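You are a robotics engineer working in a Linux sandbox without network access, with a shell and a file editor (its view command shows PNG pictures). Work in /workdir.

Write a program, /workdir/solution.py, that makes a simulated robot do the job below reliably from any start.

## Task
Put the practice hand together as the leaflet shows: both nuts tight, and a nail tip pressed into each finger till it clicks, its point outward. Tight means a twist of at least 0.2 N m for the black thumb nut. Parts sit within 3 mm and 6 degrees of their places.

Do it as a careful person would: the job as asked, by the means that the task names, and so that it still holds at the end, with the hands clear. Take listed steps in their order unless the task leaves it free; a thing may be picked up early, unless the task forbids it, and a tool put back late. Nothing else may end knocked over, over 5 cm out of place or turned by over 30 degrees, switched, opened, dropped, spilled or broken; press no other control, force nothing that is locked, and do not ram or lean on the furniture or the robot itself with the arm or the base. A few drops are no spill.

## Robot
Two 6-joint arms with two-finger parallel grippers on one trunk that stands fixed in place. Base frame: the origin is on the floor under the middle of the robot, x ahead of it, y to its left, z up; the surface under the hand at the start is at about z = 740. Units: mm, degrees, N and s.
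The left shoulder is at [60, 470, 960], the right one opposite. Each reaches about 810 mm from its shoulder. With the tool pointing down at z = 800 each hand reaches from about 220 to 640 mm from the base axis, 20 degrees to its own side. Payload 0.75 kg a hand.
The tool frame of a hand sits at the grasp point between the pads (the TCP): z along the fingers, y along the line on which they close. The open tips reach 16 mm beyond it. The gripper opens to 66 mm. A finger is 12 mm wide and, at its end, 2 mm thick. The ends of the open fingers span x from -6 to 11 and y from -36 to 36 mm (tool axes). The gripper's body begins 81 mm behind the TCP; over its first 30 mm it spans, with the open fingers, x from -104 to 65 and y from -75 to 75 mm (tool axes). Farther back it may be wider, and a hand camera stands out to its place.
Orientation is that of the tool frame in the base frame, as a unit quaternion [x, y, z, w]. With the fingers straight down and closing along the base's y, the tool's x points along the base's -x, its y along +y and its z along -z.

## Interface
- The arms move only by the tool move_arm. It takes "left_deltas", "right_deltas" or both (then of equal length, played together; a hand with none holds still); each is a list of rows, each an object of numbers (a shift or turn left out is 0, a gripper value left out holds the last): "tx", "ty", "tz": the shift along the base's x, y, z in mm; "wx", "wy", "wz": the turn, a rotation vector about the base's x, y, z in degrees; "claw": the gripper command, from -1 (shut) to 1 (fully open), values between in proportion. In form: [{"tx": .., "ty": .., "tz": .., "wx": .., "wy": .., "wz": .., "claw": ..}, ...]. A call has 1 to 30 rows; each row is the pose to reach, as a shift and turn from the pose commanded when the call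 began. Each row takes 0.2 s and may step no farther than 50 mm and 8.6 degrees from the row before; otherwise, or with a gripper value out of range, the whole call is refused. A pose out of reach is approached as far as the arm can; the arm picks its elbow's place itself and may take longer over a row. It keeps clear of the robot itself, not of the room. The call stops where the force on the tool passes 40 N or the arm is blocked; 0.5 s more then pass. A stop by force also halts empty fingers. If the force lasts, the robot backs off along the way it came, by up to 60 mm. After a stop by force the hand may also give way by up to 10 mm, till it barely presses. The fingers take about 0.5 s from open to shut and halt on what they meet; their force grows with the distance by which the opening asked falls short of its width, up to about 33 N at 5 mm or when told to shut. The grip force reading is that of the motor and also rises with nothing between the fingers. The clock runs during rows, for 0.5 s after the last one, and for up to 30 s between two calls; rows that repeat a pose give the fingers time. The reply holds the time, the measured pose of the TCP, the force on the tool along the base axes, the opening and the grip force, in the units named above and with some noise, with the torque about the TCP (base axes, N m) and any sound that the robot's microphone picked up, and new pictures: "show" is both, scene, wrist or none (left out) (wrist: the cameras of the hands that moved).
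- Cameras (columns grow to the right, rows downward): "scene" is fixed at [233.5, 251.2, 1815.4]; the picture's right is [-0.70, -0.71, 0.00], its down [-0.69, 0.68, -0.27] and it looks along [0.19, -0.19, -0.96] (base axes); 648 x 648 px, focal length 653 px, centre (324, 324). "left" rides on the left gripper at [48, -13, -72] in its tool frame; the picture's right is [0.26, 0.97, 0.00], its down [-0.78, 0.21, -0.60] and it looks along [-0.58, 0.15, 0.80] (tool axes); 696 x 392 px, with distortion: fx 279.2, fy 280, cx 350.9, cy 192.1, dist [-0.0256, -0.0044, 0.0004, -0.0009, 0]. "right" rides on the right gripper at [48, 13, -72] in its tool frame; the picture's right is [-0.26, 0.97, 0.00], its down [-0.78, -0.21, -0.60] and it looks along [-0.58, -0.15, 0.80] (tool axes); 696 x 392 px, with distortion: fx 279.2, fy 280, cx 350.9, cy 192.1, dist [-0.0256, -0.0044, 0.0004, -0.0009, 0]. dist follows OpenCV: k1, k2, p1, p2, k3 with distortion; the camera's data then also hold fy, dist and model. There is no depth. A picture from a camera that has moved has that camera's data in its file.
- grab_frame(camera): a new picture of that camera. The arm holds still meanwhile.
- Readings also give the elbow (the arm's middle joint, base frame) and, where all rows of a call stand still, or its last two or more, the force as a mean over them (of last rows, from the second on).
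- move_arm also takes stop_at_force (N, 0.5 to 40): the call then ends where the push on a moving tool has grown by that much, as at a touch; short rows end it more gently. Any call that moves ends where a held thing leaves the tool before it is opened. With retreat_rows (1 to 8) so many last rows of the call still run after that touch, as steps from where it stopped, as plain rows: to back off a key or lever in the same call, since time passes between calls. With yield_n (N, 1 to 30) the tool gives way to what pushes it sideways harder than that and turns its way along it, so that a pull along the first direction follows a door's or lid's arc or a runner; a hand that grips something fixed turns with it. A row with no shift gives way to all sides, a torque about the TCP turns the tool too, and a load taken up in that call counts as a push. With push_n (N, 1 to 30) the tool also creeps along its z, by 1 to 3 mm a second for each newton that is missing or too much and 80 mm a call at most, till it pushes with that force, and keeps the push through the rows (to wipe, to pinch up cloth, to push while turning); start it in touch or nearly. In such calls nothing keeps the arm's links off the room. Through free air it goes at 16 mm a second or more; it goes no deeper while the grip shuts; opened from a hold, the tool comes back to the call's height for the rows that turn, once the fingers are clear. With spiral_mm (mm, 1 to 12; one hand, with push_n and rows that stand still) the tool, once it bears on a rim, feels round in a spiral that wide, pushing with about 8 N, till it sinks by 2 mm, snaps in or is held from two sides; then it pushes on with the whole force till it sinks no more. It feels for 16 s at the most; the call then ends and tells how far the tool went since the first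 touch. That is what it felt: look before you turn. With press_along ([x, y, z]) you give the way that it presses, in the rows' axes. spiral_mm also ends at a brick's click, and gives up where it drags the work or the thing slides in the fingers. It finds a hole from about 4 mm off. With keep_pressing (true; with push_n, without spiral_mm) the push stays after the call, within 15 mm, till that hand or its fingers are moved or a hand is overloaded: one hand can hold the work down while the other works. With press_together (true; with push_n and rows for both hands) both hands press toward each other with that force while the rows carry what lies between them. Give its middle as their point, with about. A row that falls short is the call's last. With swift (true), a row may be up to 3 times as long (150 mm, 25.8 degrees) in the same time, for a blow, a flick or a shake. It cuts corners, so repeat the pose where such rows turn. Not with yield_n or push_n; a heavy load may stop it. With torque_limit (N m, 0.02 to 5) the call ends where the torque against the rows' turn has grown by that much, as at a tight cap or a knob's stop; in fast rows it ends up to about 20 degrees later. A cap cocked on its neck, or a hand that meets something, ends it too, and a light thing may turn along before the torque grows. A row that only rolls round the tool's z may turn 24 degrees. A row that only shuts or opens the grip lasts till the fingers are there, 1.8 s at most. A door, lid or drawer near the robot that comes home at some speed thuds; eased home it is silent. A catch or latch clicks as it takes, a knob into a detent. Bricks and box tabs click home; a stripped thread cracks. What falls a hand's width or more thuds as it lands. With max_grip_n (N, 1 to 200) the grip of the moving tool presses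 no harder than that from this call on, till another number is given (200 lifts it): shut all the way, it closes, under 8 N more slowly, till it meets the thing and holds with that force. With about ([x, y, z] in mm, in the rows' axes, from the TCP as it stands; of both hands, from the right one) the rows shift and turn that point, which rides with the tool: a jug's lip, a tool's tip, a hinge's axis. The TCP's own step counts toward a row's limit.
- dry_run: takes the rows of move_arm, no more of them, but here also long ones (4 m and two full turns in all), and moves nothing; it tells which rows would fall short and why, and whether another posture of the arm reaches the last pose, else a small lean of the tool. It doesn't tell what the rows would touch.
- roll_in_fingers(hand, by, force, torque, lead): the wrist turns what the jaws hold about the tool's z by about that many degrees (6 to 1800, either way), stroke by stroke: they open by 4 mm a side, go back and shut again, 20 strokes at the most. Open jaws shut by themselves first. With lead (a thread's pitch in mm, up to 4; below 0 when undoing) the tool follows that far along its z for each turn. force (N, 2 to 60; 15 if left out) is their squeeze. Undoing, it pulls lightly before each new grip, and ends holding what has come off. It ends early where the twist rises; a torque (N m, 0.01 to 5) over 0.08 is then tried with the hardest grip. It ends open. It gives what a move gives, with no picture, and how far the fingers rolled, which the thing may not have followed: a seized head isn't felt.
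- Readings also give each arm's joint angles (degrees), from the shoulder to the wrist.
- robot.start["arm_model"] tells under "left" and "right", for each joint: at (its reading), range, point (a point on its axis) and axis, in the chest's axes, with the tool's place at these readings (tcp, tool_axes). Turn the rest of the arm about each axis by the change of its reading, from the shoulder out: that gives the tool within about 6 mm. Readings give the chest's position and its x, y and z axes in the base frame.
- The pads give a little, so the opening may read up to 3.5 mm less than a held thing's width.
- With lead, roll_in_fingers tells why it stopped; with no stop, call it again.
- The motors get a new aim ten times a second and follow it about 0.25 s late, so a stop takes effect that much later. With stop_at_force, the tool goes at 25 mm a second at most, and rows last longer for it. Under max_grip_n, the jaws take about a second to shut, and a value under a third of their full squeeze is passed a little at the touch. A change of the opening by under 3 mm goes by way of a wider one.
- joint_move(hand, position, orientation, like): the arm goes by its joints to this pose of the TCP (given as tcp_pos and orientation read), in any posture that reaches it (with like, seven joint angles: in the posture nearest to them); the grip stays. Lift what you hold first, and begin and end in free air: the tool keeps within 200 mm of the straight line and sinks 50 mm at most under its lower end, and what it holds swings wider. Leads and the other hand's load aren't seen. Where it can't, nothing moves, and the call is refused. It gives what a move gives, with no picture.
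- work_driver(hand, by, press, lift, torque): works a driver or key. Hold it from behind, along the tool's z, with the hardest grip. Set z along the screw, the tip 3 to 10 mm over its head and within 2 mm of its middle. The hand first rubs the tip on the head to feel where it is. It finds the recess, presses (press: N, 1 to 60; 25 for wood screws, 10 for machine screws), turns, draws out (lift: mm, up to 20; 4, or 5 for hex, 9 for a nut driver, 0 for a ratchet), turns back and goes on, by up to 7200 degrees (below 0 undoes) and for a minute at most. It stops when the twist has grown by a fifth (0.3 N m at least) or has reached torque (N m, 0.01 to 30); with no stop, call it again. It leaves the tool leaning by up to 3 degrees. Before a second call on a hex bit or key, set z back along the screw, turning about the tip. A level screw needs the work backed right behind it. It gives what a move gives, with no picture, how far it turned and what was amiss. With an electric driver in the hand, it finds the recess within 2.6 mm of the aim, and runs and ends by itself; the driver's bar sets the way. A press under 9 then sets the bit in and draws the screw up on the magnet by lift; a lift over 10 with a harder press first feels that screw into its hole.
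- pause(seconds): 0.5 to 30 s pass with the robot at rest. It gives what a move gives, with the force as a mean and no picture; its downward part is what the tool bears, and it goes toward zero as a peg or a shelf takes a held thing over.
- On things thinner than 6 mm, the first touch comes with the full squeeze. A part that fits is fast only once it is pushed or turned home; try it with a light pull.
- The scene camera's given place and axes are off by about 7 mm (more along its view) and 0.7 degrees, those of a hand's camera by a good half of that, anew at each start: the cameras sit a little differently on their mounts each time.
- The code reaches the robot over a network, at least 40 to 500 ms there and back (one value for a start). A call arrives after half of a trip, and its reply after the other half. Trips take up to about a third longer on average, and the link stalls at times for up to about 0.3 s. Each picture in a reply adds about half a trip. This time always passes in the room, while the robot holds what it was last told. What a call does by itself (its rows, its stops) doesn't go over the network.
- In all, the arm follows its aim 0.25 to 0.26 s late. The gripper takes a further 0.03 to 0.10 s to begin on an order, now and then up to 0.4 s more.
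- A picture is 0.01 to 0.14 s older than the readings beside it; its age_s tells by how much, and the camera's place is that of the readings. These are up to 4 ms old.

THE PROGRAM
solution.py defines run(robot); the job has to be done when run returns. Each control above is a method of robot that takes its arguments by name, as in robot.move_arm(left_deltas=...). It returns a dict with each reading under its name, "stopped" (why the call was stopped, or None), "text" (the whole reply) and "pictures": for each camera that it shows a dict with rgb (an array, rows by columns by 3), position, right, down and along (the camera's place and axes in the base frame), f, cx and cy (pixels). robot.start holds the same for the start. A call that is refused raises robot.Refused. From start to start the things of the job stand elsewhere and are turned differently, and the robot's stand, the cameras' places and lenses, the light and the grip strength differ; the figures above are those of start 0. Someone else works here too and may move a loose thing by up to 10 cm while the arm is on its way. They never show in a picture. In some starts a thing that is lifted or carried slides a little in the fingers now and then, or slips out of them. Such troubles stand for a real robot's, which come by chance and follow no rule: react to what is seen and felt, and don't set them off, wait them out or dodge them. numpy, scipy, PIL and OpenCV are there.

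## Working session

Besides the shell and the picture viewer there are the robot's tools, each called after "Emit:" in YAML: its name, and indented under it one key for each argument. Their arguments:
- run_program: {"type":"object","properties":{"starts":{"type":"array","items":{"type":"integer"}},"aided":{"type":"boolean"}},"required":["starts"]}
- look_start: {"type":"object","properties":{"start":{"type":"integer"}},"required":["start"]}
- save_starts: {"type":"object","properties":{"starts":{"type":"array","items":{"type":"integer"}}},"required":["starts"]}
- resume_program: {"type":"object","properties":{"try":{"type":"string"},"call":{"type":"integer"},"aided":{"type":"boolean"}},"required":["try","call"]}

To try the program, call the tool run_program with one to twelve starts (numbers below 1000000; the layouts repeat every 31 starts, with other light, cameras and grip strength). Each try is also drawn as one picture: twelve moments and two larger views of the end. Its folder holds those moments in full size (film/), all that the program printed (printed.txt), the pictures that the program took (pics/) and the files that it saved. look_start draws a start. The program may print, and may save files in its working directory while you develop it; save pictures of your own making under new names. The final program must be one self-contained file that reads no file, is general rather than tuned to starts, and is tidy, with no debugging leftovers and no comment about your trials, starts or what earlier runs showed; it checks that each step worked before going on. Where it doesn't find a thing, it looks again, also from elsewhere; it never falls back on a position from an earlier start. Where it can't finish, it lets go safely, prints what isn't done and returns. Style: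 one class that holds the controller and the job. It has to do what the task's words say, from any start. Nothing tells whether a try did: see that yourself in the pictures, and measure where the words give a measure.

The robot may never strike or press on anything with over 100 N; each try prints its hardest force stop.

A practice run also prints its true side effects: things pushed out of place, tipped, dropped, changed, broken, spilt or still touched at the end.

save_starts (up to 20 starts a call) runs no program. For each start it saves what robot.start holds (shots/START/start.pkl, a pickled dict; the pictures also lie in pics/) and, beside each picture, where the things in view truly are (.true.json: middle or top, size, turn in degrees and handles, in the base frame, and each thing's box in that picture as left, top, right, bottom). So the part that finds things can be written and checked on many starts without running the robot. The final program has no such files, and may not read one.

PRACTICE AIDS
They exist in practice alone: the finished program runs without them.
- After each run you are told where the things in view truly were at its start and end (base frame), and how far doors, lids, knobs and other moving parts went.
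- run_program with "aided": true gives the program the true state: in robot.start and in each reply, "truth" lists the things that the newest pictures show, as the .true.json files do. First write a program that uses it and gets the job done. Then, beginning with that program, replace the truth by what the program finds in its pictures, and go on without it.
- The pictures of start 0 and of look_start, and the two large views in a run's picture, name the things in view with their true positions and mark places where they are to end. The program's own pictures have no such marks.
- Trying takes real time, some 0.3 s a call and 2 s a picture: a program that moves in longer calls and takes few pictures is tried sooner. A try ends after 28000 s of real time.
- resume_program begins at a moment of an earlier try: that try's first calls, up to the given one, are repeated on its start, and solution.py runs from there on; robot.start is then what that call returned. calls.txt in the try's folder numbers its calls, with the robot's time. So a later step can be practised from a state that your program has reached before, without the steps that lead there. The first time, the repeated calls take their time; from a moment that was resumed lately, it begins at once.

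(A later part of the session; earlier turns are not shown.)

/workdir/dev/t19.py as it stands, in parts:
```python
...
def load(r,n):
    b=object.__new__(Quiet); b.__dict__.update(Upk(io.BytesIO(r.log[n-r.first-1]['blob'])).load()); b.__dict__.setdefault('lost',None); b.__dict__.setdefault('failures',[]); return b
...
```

```bash
cd /workdir/dev; cat p5_plan.py p7_choose.py; cat dbg.py; cat tr.sh tb.sh
```

```text
# ---------------------------------------------------------------- the leaflet's steps and the grips

def leaflet_steps():
    """Each step seats a part on the rest or on an earlier step's part, from `entry` mm above its seat.

    `mouth` is the point of the part that has to meet its mate. It slides on till it is `stop` mm above its seat.
    """
    def step(name, kind, seat, entry, base=None, mouth=0.0, stop=0.0):
        return Record(name=name, kind=kind, seat=seat, entry=entry, base=base, mouth=np.array([mouth, 0, 0]),
                      stop=stop, part=None)

    risers = [step(f'{name} riser', 'riser', flat(*stud, 12), 63.5) for name, stud in zip(('rear', 'front'), STUDS)]
    bolster = step('bolster', 'bolster', flat(82, 10, 12, 90), 11.5)
    palm = step('palm shell', 'palm', flat(-46, 10, 30), 45.5, mouth=-14)
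    dome = step('domed shell', 'dome', flat(-46, 10, 48), 27.5, mouth=-14)
    nuts = [step(f'{name} nut', 'nut', flat(*stud, 62), 13.5, stop=6.5) for name, stud in zip(('rear', 'front'), STUDS)]
    fingers, nails = [], []
    for (x, y, yaw), name, kind in zip(
            PEGS, ('thumb', 'index finger', 'middle finger', 'ring finger', 'little finger'),
            ('thumb', 'medium finger', 'long finger', 'medium finger', 'short finger')):
        half = FINGERS[kind][0] / 2
        fingers.append(step(name, kind, flat(x, y, 10, yaw) @ flat(half - 10, 0, 0), 7.5, palm, mouth=10 - half))
        nails.append(step(f'nail of the {name}', 'nail', flat(half - 12, 0, 11.2), 6, fingers[-1]))
    return risers + [bolster, palm] + fingers + [dome] + nuts + nails


# Place and width of what the rest can be pulled by.
HANDLES = [((*POST, 24), 27.8), ((*STUDS[0], 24), 5.9)] + [((*pin, 16), 5.9) for pin in PINS]
# Where the jaws' tips may pinch a part: point, direction along the jaws, width, and cost.
PINCHES = {
    'riser': [((0, 0, z), yaw, 28, cost) for yaw in range(0, 180, 15) for z, cost in ((8, 0), (13, 0.8))],
    'nut': [((0, 0, z), yaw, 25.5, cost) for yaw in range(0, 180, 15) for z, cost in ((6, 0), (10, 1))],
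    'bolster': [((x, 0, 14), 0, 48, abs(x) / 40) for x in (0, -22, 22, -45, 45)],
    'palm': [((x, 2.6, z), 0, 43.2, abs(x) / 40 + cost) for x in (0, -20, 22, -40) for z, cost in ((12.5, 0), (14, 1))],
    'dome': [((x, 0, z), 0, 58, z - 1.5 + cost) for x, cost in ((-40, 0), (-48, 0.6)) for z in (1.5, 2.5, 3.5)],
    **{kind: [((10 - length / 2, 0, 3.5), 0, 13.2, 0), ((6 - length / 2, 0, 3.5), 0, 13.2, 0.4),
              ((tang + 10 - length / 2, 0, 7.5), 0, width, 0.3), ((length / 2 - 32, 0, 7), 0, width, 0.4),
              ((tang + 10 - length / 2, 0, 9.5), 0, width, 1.5)]
       for kind, (length, width, tang) in FINGERS.items()},
    'nail': [((0.8, 0, 0.5), 0, 14, 0)],
    'rest': [(place, yaw, width, 0) for place, width in HANDLES for yaw in range(0, 180, 30)],
}


def tabled(rows):
    """Grips: the tool in the part's frame as it picks it up and puts it down, width, cost, further cost at a seat."""
    return Record(**dict(zip(('tools', 'landings', 'widths', 'costs', 'seating'), map(np.array, zip(*rows)))))


@lru_cache(None)
def grips_for(kind):
    """All grips on an upright part."""
    leans = (0, -10, 10, -18, 18, -25, 25, -31, 31, -37, 37, 43)
    cants = (0, -9, 9, -18, 18, -27, 27) if kind in FINGERS else (0, -9, 9, -16, 16) if kind == 'bolster' else (0,)
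    rows, nail = [], kind == 'nail'
    for point, yaw, width, cost in PINCHES[kind]:
        overhang = abs(point[0] + FINGERS[kind][0] / 2 - 10) / 12 if kind in FINGERS else 0
        rows += [(pose(point, tool_axes(yaw + flip, lean, cant)) @ pose(-TIP), width,
                  cost + (lean / (15 if nail else 23 if lean > 0 else 28)) ** 2 + abs(cant) / 6 + 2 * (nail and not flip),
                  OUT_OF_REACH if cant or kind == 'dome' and abs(lean) > 20 else overhang)
                 for flip in (0, 180) for lean in leans for cant in cants if width > 14 or not cant]
    floor = PLATE_TOP + 1 if kind == 'rest' else FORMS[kind].points[:, 2].min()
    return tabled([(row[0], *row) for row in rows if all(
        carry(frame, form.points)[:, 2].min() > floor and
        (kind == 'rest' or gap((form, frame), (FORMS[kind], pose()), 0) > -0.3)
        for form, frame in gripper_bodies(row[0], row[1] + 1))])


def righting(kind, frame, cant):
    """Grips on a toppled part that are canted so much, and the attitude that the opposite cant gives it."""
    if kind == 'nail':
        return nail_righting(frame, cant > 0)
    form, grips = FORMS[kind], grips_for(kind)
    axis = unit(np.cross(UP, frame[2, :3]) * [1, kind in ROUND, 0])
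    closing = grips.tools[:, :3, 1]
    usable = (abs(closing[:, 2]) * cant < 0.1) & (grips.widths > 14)
    if kind in ROUND:
        usable = abs(closing @ axis) > 0.99
    tools = pose(form.middle, turn(axis * (tilt_of(frame) - cant))) @ pose(-form.middle) @ grips.tools[usable]
    return (tabled(zip(tools, tools, grips.widths[usable], grips.costs[usable], grips.seating[usable])),
            grounded(form, turn(axis * (2 * cant - tilt_of(frame)))))


def nail_righting(frame, upright):
    """Grips on a fallen nail, and the attitude in which it is put down: upright, or else as it lies.

    On its side it is gripped end to end and rolled over. On its back it is gripped across and vaulted over its point,
    so that it lands in another grip.
    """
    lying, on_back = rz(-yaw_of(frame)) @ frame[:3, :3], frame[2, 2] < -0.5
    across = ((0.8, 0, 2.7), 0, 14, TIP)
    along = ((0, 0, -0.5), 90, 8, TIP) if on_back else ((5, 0, 1.3), 90, 28.5, TIP - 2 * UP)
    if not upright:
        attitude, ways = lying, [(along, rx(lean), rx(lean)) for lean in (0, -15, 15, -28, 28)]
        ways += [(across, ry(lean), ry(lean)) for lean in (-22, 22)]
    elif on_back:
        attitude = rz(180) @ NOSE_DOWN
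        ways = [(across, ry(-first), ry(last)) for first, last in ((34, 34), (28, 40), (39, 29), (20, 42))]
    else:
        attitude, ways = rx(0), [(along, lying @ rx(lean), rx(lean)) for lean in range(-42, 43, 7)]
    rows = [(pose(point, lying.T @ first @ tool_axes(yaw + flip)) @ pose(-pad),
             pose(point, attitude.T @ last @ tool_axes(yaw + flip)) @ pose(-pad), width,
             4 * (2 - first[2, 2] - last[2, 2]), 0)
            for (point, yaw, width, pad), first, last in ways for flip in (0, 180)]
    return tabled(rows), grounded(FORMS['nail'], attitude)


def is_toppled(thing):
    """Whether a part has to be put down the right way up before it can be fitted."""
    if thing.kind == 'nail':
        return abs(thing.pose[2, 1]) > 0.26 or tilt_of(thing.pose) > 35 or thing.pose[2, 3] > MAT_TOP + 30
    return tilt_of(thing.pose) > 55


def resting(kind):
    """The pose in which a part lies on level ground, the right way up."""
    return grounded(FORMS[kind], NOSE_DOWN if kind == 'nail' else rx(0))


def grounded(form, attitude):
    return pose(-UP * (form.points @ attitude[2]).min(), attitude)


def turns_of(kind):
    """The turns that leave a part looking the same."""
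    return np.array([flat(0, 0, 0, yaw) for yaw in range(0, 360, SYMMETRY.get(kind, 360))])


def pull_arc(handle, heading):
    """The poses that the rest takes, in its own frame, as a handle is pulled along a heading that turns with it."""
    offset, pull = np.multiply(handle, [1, 1, 0]), rz(heading)[:, 0] * PULL_STRIDE
    spin = np.cross(offset, pull)[2] / (FRICTION_RADIUS ** 2 + offset @ offset) / RAD
    stride = pose(offset + pull, rz(spin)) @ pose(-offset)
    return [np.linalg.matrix_power(stride, count) for count in range(11)]


def pull_effort(starts, ends):
    """About how many pulls it takes to get the rest from some poses to others."""
    cosine = np.clip((starts[..., :2, 0] * ends[..., :2, 0]).sum(axis=-1), -1, 1)
    return np.hypot(norm((starts - ends)[..., :2, 3], axis=-1), 200 * np.arccos(cosine)) / 100


def plate_gaps(rests, points):
    """How near the plate comes to a set of points, for each of many poses of the rest."""
    local = (points[:, :2] - rests[..., None, :2, 3]) @ rests[..., :2, :2]
    return norm(np.maximum(abs(local) - PLATE_SIZE / 2, 0), axis=-1).min(axis=-1)


def footprint(form):
    """Points spread over a body as seen from above, in its own frame."""
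    return form.middle + form.half * [(x, y, 0) for x in np.linspace(-1, 1, 7) for y in (-1, 0, 1)]


FRICTION_RADIUS, PULL_STRIDE = 115, 14
PULLS = np.array([[pull_arc(place, heading) for heading in range(0, 360, 30)] for place, _ in HANDLES])
REST_PLACES = np.array([flat(x, y, 0, yaw) for x in range(-110, 51, 10) for y in range(-40, 91, 10)
                        for yaw in range(0, 360, 10)])
# The tool on a nut's seat while it screws the nut down, and how far it turns either way.
SCREWING, STROKE = pose(UP * 22, DOWN), 150
SPOTS = np.array([flat(x, y, 0, yaw) for x in range(-125, 126, 25) for y in range(-525, 526, 25)
                  for yaw in range(0, 360, 30)])

# Where a tool goes, in its own axes, to see a seat past the part that it holds.
ASIDES = [pose(shift) for shift in ((-42, 0, 0), (-15, 70, -12), (-15, -70, -12), (-90, 0, -25), (45, 0, -25))]
NAIL_ASIDES = [pose((-26, 0, -height), ry(-pitch)) for height in (20, 30) for pitch in (0, 8, 14)]
# How an arm looks for a thing: distance, heading of the camera, lean of the sight.
CLOSE_UPS = [(240, -80, 16), (240, 0, 0), (240, 80, 16)]
NAIL_CLOSE_UPS = [(210, -60, 30), (220, 0, 0), (210, 60, 30)]
# Where an arm looks first: point on its half of the mat, distance, heading of the camera, opening of the jaws.
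SURVEY = [(-120, 440, 300, 0, 66), (-150, 340, 280, -20, 20), (-70, 200, 290, -40, 66), (-70, 90, 280, -130, 20),
          (-160, 100, 310, -190, 20), (90, 0, 310, -190, 20), (170, 40, 310, -190, 20), (100, 220, 290, -50, 20),
          (50, 360, 290, -120, 20), (0, 510, 310, -110, 20), (130, 470, 310, -180, 20), (230, 350, 290, -190, 66)]

    # ------------------------------------------------------------ choosing grips and places

    def seat_of(self, step):
        """Where a step's part belongs now."""
        if step.base is None:
            return self.rest.pose @ step.seat
        return (step.base.part.pose if step.base.part else self.seat_of(step.base)) @ step.seat

    def free_spots(self, thing, kept_clear=()):
        """Poses in which a part can be put down flat, with room for the jaws round it."""
        taken = [carry(frame, form.points) for form, frame in self.bodies(thing) + list(kept_clear)]
        room = cv2.distanceTransform(vacancy(self.mat, taken), cv2.DIST_L2, 3) * CELL
        spots = SPOTS[::12] if thing.kind in ROUND else SPOTS
        points = footprint(thing.form) @ spots[:, :2, :3].transpose(0, 2, 1) + spots[:, None, :2, 3]
        room = sample(room, (points - MAP_CORNER) / CELL).min(axis=1)
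        on_mat = (abs(points) < MAT_SIZE / 2 - (25 if thing.kind == 'nail' else 4)).all(axis=(1, 2))
        beside = ((abs(points) > [-1, MAT_SIZE[1] / 2 + 16]) & (abs(points) < [175, TABLE_SIDE - 60])).all(axis=(1, 2))
        chosen = self.dice.permutation(np.nonzero((on_mat | beside) & (room > 16))[0])[:500]
        spots = self.mat @ spots[chosen]
        spots[beside[chosen], 2, 3] = TABLE_TOP
        perches = [rider.pose @ flat(45, y, 14) for rider in self.riders() for y in (-20, 20)
                   if (rider.kind, thing.kind) == ('dome', 'nut')]
        costs = np.maximum(40 - room[chosen], 0) / 50
        if thing.kind == 'nail':
            costs = 3 * costs + norm((spots - self.mat @ HOLDER_PLACES[2])[:, :2, 3], axis=1) / 200
        return np.array([*spots, *perches]), np.r_[costs, np.ones(len(perches))]

    def awkwardness(self, rests):
        """What the nuts and the nails would cost the arms, with a margin, for each of many poses of the rest."""
        total, margin = 0, pose([6, 0, 16])
        for step in self.steps:
            seats = (margin @ rests @ inverse(self.rest.pose) @ self.seat_of(step))[..., None, :, :]
            if step.kind == 'nut':
                costs = [strain(arm, seats @ turns_of('bolster') @ SCREWING) for arm in self.arms]
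            elif step.kind == 'nail':
                grips = grips_for('nail')
                tipping = np.maximum(-(inverse(self.mat) @ seats)[..., 0, 3] - MAT_SIZE[0] / 2 - 10, 0) / 5
                costs = [strain(arm, seats @ grips.tools) + strain(arm, self.mat @ HOLDER_PLACES[2] @ grips.tools) +
                         grips.costs + tipping for arm in self.arms]
            else:
                continue
            total += np.interp(np.min(costs, axis=(0, -1)), (0, 6, OUT_OF_REACH, 200), (0, 6, 12, 100))
        return total

    def leeway(self, rests):
        """How much room poses of the rest leave to the nails' holders, the mat's front edge and the leaflet."""
        local = inverse(self.mat) @ rests
        back = local[..., 0, 3] + abs(local[..., 0, :2]) @ PLATE_SIZE / 2
        return np.min([plate_gaps(local, np.array([place[:3, 3] for place in HOLDER_PLACES[:2]])) - 30,
                       local[..., 0, 3] + MAT_SIZE[0] / 2 - 35, TABLE_BACK - 25 - back], axis=0)

    def plan_drag(self, leniency):
        """The next pull of the rest toward a place within reach, or None if it is near enough."""
        here, places = self.rest.pose, self.mat @ REST_PLACES
        places = places[self.leeway(places) > 3]
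        costs = self.awkwardness(places) + pull_effort(here, places) / 2
        target = places[costs.argmin()]
        self.say('DRAG', self.where(here)[[0, 1, 3]].round(), self.awkwardness(here).round(1), self.where(target)[[0, 1, 3]].round(), self.awkwardness(target).round(1))  #D
        if self.awkwardness(here) < costs.min() + leniency and self.leeway(here) > -12:
            return None
        pulls = PULLS.reshape(-1, *PULLS.shape[2:])
        firsts = here @ pulls
        seconds = firsts[:, :, None, None] @ pulls[:, ::2]
        least = min(self.leeway(here), 0) - 0.1
        handles = np.repeat([[*place, 1] for place, _ in HANDLES], PULLS.shape[1], axis=0)[:, None, :, None]
        barred = []
        for legs in (firsts, seconds):
            stretch = [norm((legs @ handles)[..., :2, 0] - arm.shoulder[:2], axis=-1) for arm in self.arms]
            too_far = np.maximum.accumulate(stretch, axis=-1).min(axis=0) > 690 - 25 * min(self.mishaps, 3)
            barred.append(too_far | (np.minimum.accumulate(self.leeway(legs), axis=-1) < least))
        lengths = np.arange(pulls.shape[1])
        costs = 3 * pull_effort(seconds, target) + OUT_OF_REACH * barred[1] + (lengths / 12 + 0.4 * (lengths > 0))[::2]
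        costs += (OUT_OF_REACH * (barred[0] | (lengths == 0)) + lengths / 12)[..., None, None]
        shortlist = np.argsort(costs, axis=None)[:600]
        first, length, second, more = (index[:, None] for index in np.unravel_index(shortlist, costs.shape))
        ways = np.hstack([firsts[first, np.minimum(lengths, length)],
                          seconds[first, length, second, np.minimum(lengths[:seconds.shape[3]], more)]])
        things = [thing for thing in self.things if thing.kind not in ('rest', 'nail') and not thing.step]
        gaps = np.array([plate_gaps(ways, carry(thing.pose, footprint(thing.form))) for thing in things])
        hits = gaps < np.minimum(gaps[..., :1] - 1, 14) + (gaps[..., :1] < 1)
        best = (costs.flat[shortlist] + hits.any(axis=2).sum(axis=0)).argmin()
        way = ways[best, :length[best, 0] + 1]
        return Record(way=way, handle=handles[first[best, 0], 0, :3, 0], swept=ways[best, ::2],
                      in_the_way=[thing for thing, hit in zip(things, hits) if hit[best, :len(way)].any()])

    def crowding(self, tool, width, ignored):
        """What it costs to have the jaws round a part here, for want of room."""
        room = self.clearance(tool, min(width + 5, WIDE_OPEN), None, ignored)
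        return OUT_OF_REACH if room < 0 else max(3 - room, 0) / 6

    def plan(self, thing, step=None, kept_clear=(), cant=RIGHTING_CANT):
        """The first move of the easiest way for a part to its seat, or without a step to any free spot.

        Where no single grip will do, the part is put down and gripped anew, twice at most. A toppled part is righted
        first, and if that can't be done where it lies, it is moved to where it can.
        """
        grips, attitude, turns = grips_for(thing.kind), resting(thing.kind), turns_of(thing.kind)
        if is_toppled(thing):
            step, (grips, attitude) = None, righting(thing.kind, thing.pose, cant)
        spots, spot_costs = self.free_spots(thing, kept_clear)
        spots, spot_costs = spots @ attitude, spot_costs + 10 * bool(step and step.kind == 'nail')
        if not cant:
            later = spots[:, None] @ righting(thing.kind, thing.pose, RIGHTING_CANT)[0].tools
            spot_costs += np.min([strain(arm, later) for arm in self.arms], axis=(0, 2), initial=10)
            spot_costs += self.dice.random(len(spots))
        seats = self.seat_of(step) @ turns if step else turns[:0]
        frames = np.concatenate([[thing.pose], seats, spots])
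        at_seat, at_spot = slice(1, 1 + len(seats)), slice(1 + len(seats), None)
        tools = frames[None] @ grips.landings[:, None]
        tools[:, 0] = thing.pose @ grips.tools
        raised = tools.copy()
        raised[..., 2, 3] += 25
        raised[:, at_seat, 2, 3] += step.entry - 15 if step else 0
        costs = np.array([np.maximum(strain(arm, tools), strain(arm, raised)) for arm in self.arms])
        costs[..., at_seat] += grips.seating[:, None]
        costs[..., 0] += 1 + tools[:, 0, 2, 2] + self.dice.random(costs.shape[:2]) * min(self.mishaps, 3) / 6
        for failed in self.failures:
            if failed.thing.kind == thing.kind:
                unlike = norm((grips.tools - failed.grip) @ pose(TIP, 15 * rx(0)), axis=(1, 2))
                costs[..., 0] += 0.8 * np.exp(-(unlike / 8) ** 2)
        checked, ignored = set(), [thing] + ([step.base.part] if step and step.kind == 'nail' else [])
        while len(checked) < 300:
            to_go = np.r_[OUT_OF_REACH, np.zeros(len(seats)), np.add(spot_costs, OUT_OF_REACH * bool(step))]
            for legs in range(3):
                onward = costs + to_go
                totals = costs + (grips.costs + onward.min(axis=2))[..., None]
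                if totals[..., 0].min() < RELAY_COST * (legs + 1):
                    break
                to_go[at_spot] = np.minimum(to_go[at_spot], totals.min(axis=(0, 1))[at_spot] + spot_costs + RELAY_COST)
            hand, row = np.unravel_index(totals[..., 0].argmin(), totals.shape[:2])
            column, cost = onward[hand, row].argmin(), totals[hand, row, 0]
            if cost >= OUT_OF_REACH:
                break
            needed = {(row, 0), (row, column)}
            if step and column > len(seats):
                next_grip = np.unravel_index(totals[..., column].argmin(), totals.shape[:2])
                needed |= {(next_grip[1], column), (next_grip[1], onward[next_grip].argmin())}
            extra = {pair: self.crowding(tools[pair], grips.widths[pair[0]], ignored) for pair in needed - checked}
            if sum(extra.values()) < min(0.01 + len(checked) / 20, 5):
                return Record(cost=cost, arm=self.arms[hand], thing=thing, grip=grips.tools[row], ignored=ignored,
                              landing=grips.landings[row], width=grips.widths[row], goal=frames[column],
                              turn=turns[column - 1] if column <= len(seats) else None)
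            for (row, column), cost in extra.items():
                costs[:, row, column] += cost
            checked |= needed
        if is_toppled(thing) and cant:
            return self.plan(thing, None, kept_clear, 0)
        return Record(cost=OUT_OF_REACH, thing=thing)


import pickle, time, io, zlib, base64
np.set_printoptions(precision=2,suppress=True,linewidth=250)
RESUME=None
class Proxy:
    def __init__(s,robot,b): s.robot=robot; s.b=b; s.start=robot.start; s.Refused=robot.Refused
    def __getattr__(s,name):
        def f(**kw):
            b=s.b; b.snap()
            r=getattr(s.robot,name)(**kw)
            b.log.append(dict(control=name,kw={k:(v[-1:]+[len(v)] if 'deltas' in k else v) for k,v in kw.items()},reply={k:v for k,v in r.items() if k!='pictures'},pics=list(r.get('pictures',{})),before=b.state() if r.get('pictures') else None,aims=[getattr(a,'aim',None) for a in b.arms]))
            extra=[l for l in r['text'].split('\n') if not l.startswith(('left_','right_','chest','time_s','left joints','right joints','stopped','truth','picture','stops so')) and l.strip()]
            if extra and name!='grab_frame': b.say('  TEXT',*[e.replace('approached as far as the arm can','') for e in extra])
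            return r
        return f
class Pk(pickle.Pickler):
    def persistent_id(s,o):
        if isinstance(o,Record):
            for k,v in FORMS.items():
                if o is v: return k
class Upk(pickle.Unpickler):
    def persistent_load(s,k): return FORMS[k]
class Debug(HandBuilder):
    def __init__(self,robot):
        self.log=[]; self.lines=[]; self.t0=time.time(); self.first=0
        if RESUME:
            self.first,self.st,blob,aims=pickle.loads(zlib.decompress(base64.b85decode(RESUME)))
            self.__dict__.update(Upk(io.BytesIO(blob)).load()); self.robot=Proxy(robot,self)
            for a in self.arms:
                p=self.st['pictures'][a.name]; a.maps=lens_maps(dict(p,rgb=np.zeros(p['rgb'],np.uint8)))
            for a,m in zip(self.arms,aims): a.aim=m
            self.note(robot.start)
        else:
            self.st={k:v for k,v in robot.start.items() if k!='pictures'}; self.st['pictures']={h:dict(p,rgb=p['rgb'].shape) for h,p in robot.start['pictures'].items()}
            super().__init__(Proxy(robot,self))
    def say(self,*a):
        self.lines.append(f"[{self.first+len(self.log)} {self.reply['time_s']:.0f}] "+' '.join(' '.join(str(x).split()).replace('[ ','[').replace(' ]',']') for x in a))
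    def where(self,T): return np.r_[T[:3,3],yaw_of(T),tilt_of(T)].round(1)
    def snap(self):
        if not self.log: return
        if self.log[-1]['pics']: self.log[-1]['after']=self.state()
        maps=[a.maps for a in self.arms]
        for a in self.arms: a.maps=None
        f=io.BytesIO(); Pk(f).dump({k:v for k,v in self.__dict__.items() if k not in('robot','log','lines','t0','first','st','reply','views')})
        for a,m in zip(self.arms,maps): a.maps=m
        self.log[-1]['blob']=f.getvalue()
    def state(self):
        return dict(mat=self.mat,errors=[a.errors.copy() for a in self.arms],gains=[a.gains.copy() for a in self.arms],mounts=[a.mount for a in self.arms],
            things=[(t.kind,t.pose.copy(),t.spread.copy(),t.step and t.step.name,[a.name for a in self.arms if a.held is t]) for t in self.things])
    def dump(self):
        self.snap()
        if self.log: self.log[-1]['after']=self.state()
        pickle.dump(dict(start=self.st,log=self.log,first=self.first),open('log.pkl','wb')); open('trace.txt','w').write('\n'.join(self.lines)+'\n')
        print('wall',round(time.time()-self.t0),'cpu',round(time.process_time()))
def guarded(robot,f):
    b=Debug(robot)
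    try: f(b)
    except Exception:
        import traceback; print(traceback.format_exc()[-600:]); b.lines.append(traceback.format_exc())
    b.dump()
#!/bin/bash
# tr.sh RUN START FROM TO [grep -v pattern]
awk -v a=$3 -v b=$4 '{n=substr($1,2)+0; if(n>=a&&n<=b)print}' /workdir/runs/$(printf %03d $1)_start$2/trace.txt | sed -E 's/^(.* track [^]]*\]) \[.*/\1/; s/^\[([0-9]+) [0-9]+\]/\1/' | grep -Ev "${5:-XXXX}" | cut -c1-${W:-150}
#!/bin/bash
# troubles per start
for d in /workdir/runs/$(printf %03d $1)_start*; do echo "${d##*_start}: $(grep -E 'TROUBLE' $d/trace.txt | sed -E 's/^\[([0-9]+) [0-9]+\] TROUBLE (the )?/\1 /' | cut -c1-60 | awk '{n=$1; $1=""; if($0==l)c++; else {if(l!="")printf "%s%s%s; ",f,l,(c>1?" x"c:""); l=$0;c=1;f=n}} END{printf "%s%s%s",f,l,(c>1?" x"c:"")}')"; done
```

```bash
cd /workdir/dev; W=170 bash tr.sh 32 131 660 830 | head -120
```

```text
663 approach [2.5 0.3 -6.9] [0.3 0.4 -2.] [-0.6 0.4 -1.3] [-1.1 0.4 -0.8] [-0.1 -0. -0.]
664 closed 12.2 32.8 [-1.83 -1.64 -0.64 -0.2 0.42 -0.1]
667 track nail 0.84 74 [0.12 0.78 0.22 -0.3 0.06 1.07]
667 track long finger 0.93 105 [-0.75 1.99 -0.66 0.24 0.06 -0.34]
671 approach [2.7 -1.4 -7.] [1. 0.2 -2.] [0.2 0.2 -0.9] [-0.2 -0. -0.1]
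672 enter [0.5 0.21 6.28] [-4.4 -4.9 0.2]
673 press 3 [0. 0. 0.] -> [0.27 -0.88 4.29] [1.8 2. 2.2] 12.2
674 press 7 [0.27 -0.88 4.29] -> [-0.12 -0.73 2.67] [2.2 3.3 6.8] 12.2
675 press 12 [-0.12 -0.73 2.67] -> [-0.43 -0.93 2.59] [-2.9 -3. 10.1] 12.2
676 press 16 [-0.43 -0.93 2.59] -> [-1.11 -1.99 -1.48] [-1.3 -1.7 9.5] 9.5
677 press 20 [-1.11 -1.99 -1.48] -> [-0.81 -1.9 -1.57] [-2.3 -2.1 16.5] 9.5
678 press 24 [-0.81 -1.9 -1.57] -> [-0.7 -1.69 -1.58] [-1. -1.6 19.6] 9.5
679 press 28 [-0.7 -1.69 -1.58] -> [-0.6 -1.6 -1.68] [-0.8 -3.6 21.7] 9.5
680 track nail 0.55 74 [3.77 0.01 -0.1 -0.32 0.01 -16.72]
680 seated [3.28 -1.37 -1.58]
680 askew 0.7
685 track rest 0.94 102 [-0.34 1.65 -0.11 0.02 0.05 0.24]
685 final 0.38 [0.8 0.69 0.92 -0.08 0.03 1.21]
685 TROUBLE the nail is not on its seat
693 found nail 0.92 [316.9 -90.8 761.3 -70. 136.]
693 MOVE nail of the middle finger 1.1 right [0. 0. -0.5] [-116. -94. 40.] [481.4 -254.8 760.9 120. 136.] relay
695 track nail 0.89 79 [-0.2 -0.01 -0.19 -0.3 0.14 -2.3]
702 approach [2.6 -1.1 -7.4] [1.2 0.5 -2.3] [1.1 0.8 -0.8] [0.4 1.1 -0.4] [-0.2 1.5 -0.5] [0.2 0.2 0.4]
703 closed 13.2 4.9 [-1.69 -0.45 -0.72 -0.07 0.31 1.05]
703 TROUBLE the nail has rolled over in the jaws
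712 found nail 0.94 [318.5 -91.5 757.5 -84.6 33.4]
712 MOVE nail of the middle finger 1.0 right [0.8 0. 0.5] [0. 0. 180.] [336.6 -60.6 796.7 -96. 0.5] 
714 track nail 0.99 83 [0.68 0.01 -0.49 0. 0.55 0.43]
719 approach [1.9 0.5 -6.7] [1.5 0.4 -1.8] [0.6 0.3 -1.3] [0.4 0.2 -0.9] [0.1 0. 0.7]
720 closed 12.8 33.2 [0.18 -0.1 -0.49 0.07 0.07 0.6]
723 track nail 0.98 70 [0.01 0.24 0.28 1.34 -0.07 0.24]
723 track long finger 0.9 116 [2.08 -1.34 -0.55 -0. -0.33 1.56]
727 approach [3.3 -0. -6.9] [1.2 0. -2.4] [-0.1 -0.3 -0.5] [-0. 0. -0.1]
728 enter [0.12 0.53 6.52] [-4.7 -5.5 1.5]
729 press 3 [0. 0. 0.] -> [-0.19 0.22 5.82] [0.9 1.8 3.3] 12.8
730 press 7 [-0.19 0.22 5.82] -> [-0.31 -0.09 4.82] [-0.1 0.2 4.9] 12.8
731 press 12 [-0.31 -0.09 4.82] -> [-0.32 0.23 3.22] [-0.7 0. 8.3] 12.8
732 press 16 [-0.32 0.23 3.22] -> [-0.31 0.24 2.32] [1. 1.5 9.] 12.8
733 TEXT heard: snap
733 press 20 [-0.31 0.24 2.32] -> [-0.46 0.13 -0.56] [-0.3 -1.7 12.] 12.8
733 seated [-0.46 0.13 -0.56]
733 askew 0.1
737 MOVE nail of the ring finger 0.1 right [0.8 0. 0.5] [0. 0. 180.] [372.3 -51.1 795.8 -86.3 0.7] 
739 track nail 0.99 84 [0.2 0.04 -0.41 0.02 0.36 0.44]
744 approach [2.7 -0.6 -7.5] [1.1 -0.6 -2.] [0.9 -0.6 -0.5] [-0.3 0.4 -0.4] [-0.1 -0.1 -0.3]
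745 closed 12.8 33.2 [-0.88 0.02 -0.54 -0.09 -0.09 -0.31]
748 track nail 0.96 67 [0.01 1.29 0.62 2.29 0.1 0.55]
748 track medium finger 0.95 111 [-2.08 0.18 0.21 -0.17 0.11 -4.02]
752 approach [2.4 -2. -6.3] [1.6 -1. -2.4] [0.6 -0. -0.4] [0.1 -0.1 -0.]
753 enter [0.55 -0.25 5.07] [-5.7 -7.4 1.6]
754 press 3 [0. 0. 0.] -> [-0.18 0.29 4.11] [2.6 2.4 3.6] 12.8
755 press 7 [-0.18 0.29 4.11] -> [-0.08 0.19 3.92] [-0.7 -1.4 5.9] 12.8
756 press 12 [-0.08 0.19 3.92] -> [-0.06 0.12 3.69] [0.1 -0.6 10.1] 12.8
757 press 16 [-0.06 0.12 3.69] -> [0.02 -0. 3.71] [-2.6 -3.8 12.9] 12.8
758 TEXT heard: snap
758 press 20 [0.02 -0. 3.71] -> [-0.19 0.58 -0.77] [0.9 1.6 11.1] 12.8
758 seated [-0.19 0.58 -0.77]
758 askew -6.4
762 MOVE nail of the little finger 0.4 right [0.8 0. 0.5] [0. 0. 180.] [406.3 -36.5 796.7 -73.4 0.5] 
764 track nail 0.98 87 [-0.22 -0.04 -0.48 -0.73 -0.25 1.27]
769 approach [4.2 1.5 -6.1] [0.3 0.5 -2.1] [-0.2 -0.3 -1.5] [-0.4 -0.2 -0.2] [0.1 0.2 0.1]
771 closed 12.8 33.1 [-0.24 -1.86 -0.45 -0.11 0.2 -0.38]
774 track nail 0.87 78 [0.26 -0.5 -0.37 -1.13 -0.11 0.23]
774 track short finger 0.88 102 [-0.74 0.48 -0.1 -0.05 -0.08 -0.44]
779 approach [2.9 -0.1 -6.8] [1. -0.1 -1.6] [-0.4 0.2 -1.6] [-0.5 0. -0.4] [-0. -0.1 0.1]
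780 enter [0.31 0.46 5.7] [-5.5 -6. 1.1]
781 press 3 [0. 0. 0.] -> [-0.22 -0.6 2.61] [-0.8 -2.2 0.9] 12.8
782 press 7 [-0.22 -0.6 2.61] -> [-0.8 -1.15 1.04] [-4.9 -5.4 5.6] 12.8
783 press 12 [-0.8 -1.15 1.04] -> [-0.26 -0.86 0.72] [-1.2 -2.5 10.1] 12.8
784 press 16 [-0.26 -0.86 0.72] -> [-0.25 -0.52 0.52] [-2.9 -4.1 15.] 12.8
785 press 20 [-0.25 -0.52 0.52] -> [0. 0.08 0.34] [-3.2 -2.9 16.4] 12.8
786 press 24 [0. 0.08 0.34] -> [0.07 0.27 0.26] [1. 1.7 19.1] 12.8
787 press 28 [0.07 0.27 0.26] -> [-0.23 0.31 0.15] [1. 0.4 20.8] 12.8
788 track nail 0.96 76 [-0.09 0.13 -0.05 -0.84 -0.04 0.29]
788 seated [-0.32 0.53 0.1]
788 askew -1.4
793 track rest 0.93 77 [-0.13 0.31 0.28 0.01 -0.02 -0.13]
793 final 0.93 [0.13 0.7 0.36 -0.47 0.08 0.52]
797 approach [2. 0.1 -7.] [1.1 -0.2 -3.4] [0.6 -0.3 0.1] [0.3 -0.1 -0.2]
798 push 3 [-0.02 -0.34 -1.99] [1.3 0.6 1.8]
799 push 8 [-0.43 -0.73 -3.38] [-0.1 0. 5.8]
800 push 14 [-0.94 -1.31 -4.08] [-1.7 -1.7 10.2]
801 push 20 [-1.75 -1.77 -4.07] [-1.9 -1.8 15.1]
802 push 25 [-2.57 -1.98 -4.53] [3.4 3.5 18.1]
803 push 30 [-3.16 -1.97 -4.73] [-2.3 -1.6 21.6]
807 track rest 0.92 57 [-0.37 0.06 0.15 -0.01 0.01 -0.03]
807 final 0.5 [0.84 0.16 0.69 0.21 0.05 0.72]
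807 TROUBLE the nail is not on its seat
815 found nail 0.86 [397.5 -38.6 793.4 -71.6 66.6]
815 TROUBLE the nail is out of reach
823 found nail 0.89 [397.9 -38.7 792.8 -71.9 66.9]
823 TROUBLE the nail is out of reach
```

```bash
cd /workdir/dev; cat sh.py | head -40; python3 sh.py 32 131:774,788,793,807,812,815 cols=2 scale=1.0; python3 - <<EOF
import pickle,numpy as np
L=pickle.load(open('/workdir/runs/032_start131/log.pkl','rb'))['log']
for i in (774,788,793,807,810,812,815):
    t=L[i-1]['reply'].get('truth')
    print(i,L[i-1]['pics'])
    if t:
        for x in t:
            if 'nail' in x['name'] or 'finger' in x['name'] or 'rest' in x['name']: print('   ',x['name'],x.get('centre'),x.get('yaw'),x.get('tilt'))
EOF
```

```text
# sh.py RUN START:CALL,CALL ... [box=x0,y0,x1,y1] [scale=2] [cols=3] [plain=1]
from R import *
o=dict(a.split('=') for a in sys.argv[2:] if '=' in a); ims=[]; lab=[]
box=tuple(map(int,o['box'].split(','))) if 'box' in o else None
for a in sys.argv[2:]:
    if '=' in a: continue
    st,ns=a.split(':'); r=Run(sys.argv[1],st)
    for n in map(int,ns.split(',')):
        v=r.at(n); ims.append(draw2(v,[] if 'plain' in o else r.things(v.i,o.get('when','after')),float(o.get('scale',1)),box,float(o.get('gamma',1)))); lab.append(f'{st}:{n}')
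mont(ims,'/workdir/v/a.png',int(o.get('cols',2)),1,lab)
774 ['right']
    hand rest [349.0, 34.0, 784.0] -1.0 0
    finger bolster [359.0, -47.0, 772.0] 179.0 0
    medium practice finger [369.0, -17.0, 795.0] 0.0 0
    long practice finger [343.0, -22.0, 795.0] -5.0 0
    medium practice finger [314.0, -13.0, 795.0] -18.0 0
    short practice finger [399.0, -9.0, 795.0] 16.0 0
    red nail tip [340.0, -68.0, 796.0] -5.0 0
    red nail tip [369.0, -57.0, 797.0] -1.0 3
    red nail tip [399.0, -21.0, 822.0] -164.0 177
788 ['right']
    hand rest [349.0, 34.0, 784.0] -1.0 0
    finger bolster [359.0, -47.0, 772.0] 179.0 0
    medium practice finger [369.0, -17.0, 795.0] 0.0 0
    long practice finger [343.0, -22.0, 795.0] -5.0 0
    medium practice finger [314.0, -13.0, 795.0] -18.0 0
    short practice finger [399.0, -9.0, 795.0] 16.0 1
    red nail tip [340.0, -68.0, 796.0] -5.0 0
    red nail tip [369.0, -57.0, 797.0] 0.0 2
    red nail tip [407.0, -41.0, 801.0] -164.0 179
793 ['right']
    hand rest [349.0, 34.0, 784.0] -1.0 0
    finger bolster [359.0, -47.0, 772.0] 179.0 0
    medium practice finger [369.0, -17.0, 795.0] 0.0 0
    long practice finger [343.0, -22.0, 795.0] -5.0 0
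    medium practice finger [314.0, -13.0, 795.0] -18.0 0
    short practice finger [399.0, -9.0, 795.0] 16.0 0
    red nail tip [340.0, -68.0, 796.0] -5.0 0
    red nail tip [369.0, -57.0, 797.0] 0.0 2
    red nail tip [408.0, -41.0, 802.0] -164.0 176
807 ['right']
    hand rest [349.0, 34.0, 784.0] -1.0 0
    finger bolster [359.0, -47.0, 772.0] 179.0 0
    medium practice finger [369.0, -17.0, 795.0] 0.0 0
    long practice finger [343.0, -22.0, 795.0] -5.0 0
    medium practice finger [314.0, -13.0, 795.0] -18.0 0
    short practice finger [400.0, -9.0, 795.0] 17.0 0
    red nail tip [340.0, -67.0, 796.0] -5.0 0
    red nail tip [369.0, -57.0, 797.0] 0.0 2
    red nail tip [398.0, -45.0, 793.0] -159.0 113
810 []
    hand rest [349.0, 34.0, 784.0] -1.0 0
    finger bolster [359.0, -47.0, 772.0] 179.0 0
    medium practice finger [369.0, -17.0, 795.0] 0.0 0
    long practice finger [343.0, -22.0, 795.0] -5.0 0
    medium practice finger [314.0, -13.0, 795.0] -18.0 0
    short practice finger [400.0, -9.0, 795.0] 17.0 0
    red nail tip [340.0, -67.0, 796.0] -5.0 0
    red nail tip [369.0, -57.0, 797.0] 0.0 2
    red nail tip [398.0, -45.0, 793.0] -159.0 113
812 []
    hand rest [349.0, 34.0, 784.0] -1.0 0
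    finger bolster [359.0, -47.0, 772.0] 179.0 0
    medium practice finger [369.0, -17.0, 795.0] 0.0 0
    long practice finger [343.0, -22.0, 795.0] -5.0 0
    medium practice finger [314.0, -13.0, 795.0] -18.0 0
    short practice finger [400.0, -9.0, 795.0] 17.0 0
    red nail tip [340.0, -67.0, 796.0] -5.0 0
    red nail tip [369.0, -57.0, 797.0] 0.0 2
    red nail tip [398.0, -45.0, 793.0] -159.0 113
815 ['right']
    hand rest [349.0, 34.0, 784.0] -1.0 0
    finger bolster [359.0, -47.0, 772.0] 179.0 0
    medium practice finger [369.0, -17.0, 795.0] 0.0 0
    long practice finger [343.0, -22.0, 795.0] -5.0 0
    medium practice finger [314.0, -13.0, 795.0] -18.0 0
    short practice finger [400.0, -9.0, 795.0] 17.0 0
    red nail tip [340.0, -67.0, 796.0] -5.0 0
    red nail tip [369.0, -57.0, 797.0] 0.0 2
    red nail tip [398.0, -45.0, 793.0] -159.0 113
```

View /workdir/v/a.png

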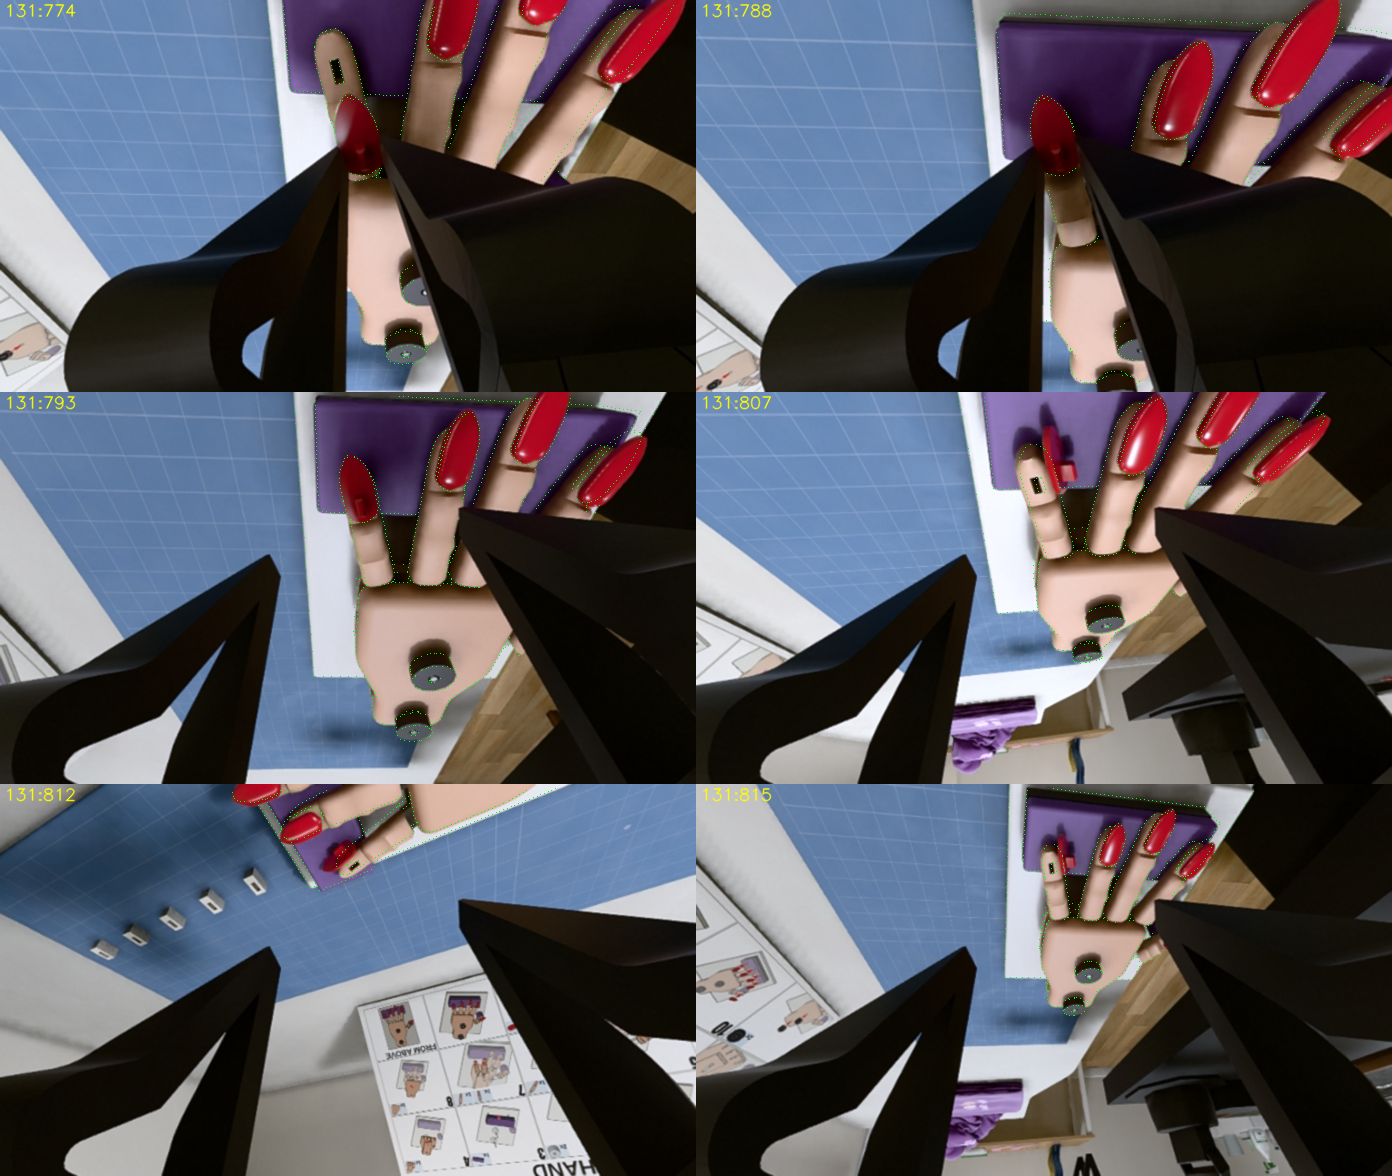

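```bash
cd /workdir/dev; grep -E "nail" /workdir/runs/032_start131/trace.txt | grep -E "MOVE|found|TROUBLE" | cut -c1-150 | head -40; python3 - <<EOF
import pickle,numpy as np
L=pickle.load(open('/workdir/runs/032_start131/log.pkl','rb'))['log']
last=None
for i,l in enumerate(L):
    t=l['reply'].get('truth')
    if t and l['pics']:
        s=[(x['centre'],x['yaw'],x['tilt']) for x in t if 'nail' in x['name'] and x['tilt']>8]
        if s and s!=last: print(i+1,s); last=s
EOF
python3 sh.py 32 131:658,764 cols=2 scale=1.0
```

```text
[57 109] found nail 1.0 [411.8 -129.7 758. 179.6 0.]
[57 109] found nail 0.99 [411.9 -229.6 758. -179.9 0.1]
[57 109] found nail 0.99 [411.9 -279.6 758. 179.9 0.]
[57 109] found nail 0.98 [412.1 -179.7 757.9 179.6 0.1]
[57 109] found nail 0.97 [411.9 -329.4 758. 179.9 0.1]
[606 1049] MOVE nail of the thumb 0.1 right [0.8 0. 0.5] [0. 0. 180.] [276.3 33.5 797.3 -141.8 0.3] 
[632 1088] MOVE nail of the index finger 0.1 right [0.8 0. 0.5] [0. 0. 180.] [305.8 -49.7 797.4 -106. 0.7] 
[656 1120] MOVE nail of the middle finger 0.1 right [0.8 0. 0.5] [0. 0. 180.] [337.4 -64.1 797.7 -95.9 0.5] 
[685 1158] TROUBLE the nail is not on its seat
[693 1173] found nail 0.92 [316.9 -90.8 761.3 -70. 136.]
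[693 1173] MOVE nail of the middle finger 1.1 right [0. 0. -0.5] [-116. -94. 40.] [481.4 -254.8 760.9 120. 136.] relay
[703 1193] TROUBLE the nail has rolled over in the jaws
[712 1212] found nail 0.94 [318.5 -91.5 757.5 -84.6 33.4]
[712 1212] MOVE nail of the middle finger 1.0 right [0.8 0. 0.5] [0. 0. 180.] [336.6 -60.6 796.7 -96. 0.5] 
[737 1250] MOVE nail of the ring finger 0.1 right [0.8 0. 0.5] [0. 0. 180.] [372.3 -51.1 795.8 -86.3 0.7] 
[762 1283] MOVE nail of the little finger 0.4 right [0.8 0. 0.5] [0. 0. 180.] [406.3 -36.5 796.7 -73.4 0.5] 
[807 1339] TROUBLE the nail is not on its seat
[815 1354] found nail 0.86 [397.5 -38.6 793.4 -71.6 66.6]
[815 1354] TROUBLE the nail is out of reach
[823 1372] found nail 0.89 [397.9 -38.7 792.8 -71.9 66.9]
[823 1372] TROUBLE the nail is out of reach
[831 1391] found nail 0.88 [397.6 -38.7 792.7 -71.8 66.9]
[831 1391] TROUBLE the nail is out of reach
[839 1409] found nail 0.87 [397.9 -38.7 793.1 -72. 67.4]
[839 1409] TROUBLE the nail is out of reach
[847 1427] found nail 0.89 [397.7 -38.7 793. -71.9 67.2]
[847 1427] TROUBLE the nail is out of reach
[855 1446] found nail 0.87 [397.7 -38.7 793.1 -72.1 67.3]
[855 1446] TROUBLE the nail is out of reach
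[863 1465] found nail 0.9 [397.9 -38.7 792.9 -71.9 67.2]
[863 1465] TROUBLE the nail is out of reach
[871 1484] found nail 0.85 [397.6 -38.7 793.1 -71.8 67.2]
[871 1484] TROUBLE the nail is out of reach
[879 1503] found nail 0.89 [397.9 -38.7 792.6 -71.9 67.1]
[879 1503] TROUBLE the nail is out of reach
[887 1523] found nail 0.89 [397.6 -38.8 792.7 -72.1 67.]
[887 1523] TROUBLE the nail is out of reach
[895 1542] found nail 0.89 [397.7 -38.6 793.2 -72. 67.]
[895 1542] TROUBLE the nail is out of reach
[903 1561] found nail 0.87 [397.6 -38.8 793.3 -72. 67.4]
667 [([340.0, -43.0, 825.0], -6.0, 22)]
680 [([336.0, -70.0, 802.0], -14.0, 68)]
685 [([319.0, -95.0, 758.0], -177.0, 136)]
695 [([319.0, -95.0, 758.0], -176.0, 136)]
708 [([320.0, -98.0, 756.0], -173.0, 148)]
764 [([320.0, -98.0, 756.0], -173.0, 149)]
774 [([399.0, -21.0, 822.0], -164.0, 177)]
788 [([407.0, -41.0, 801.0], -164.0, 179)]
793 [([408.0, -41.0, 802.0], -164.0, 176)]
807 [([398.0, -45.0, 793.0], -159.0, 113)]
```

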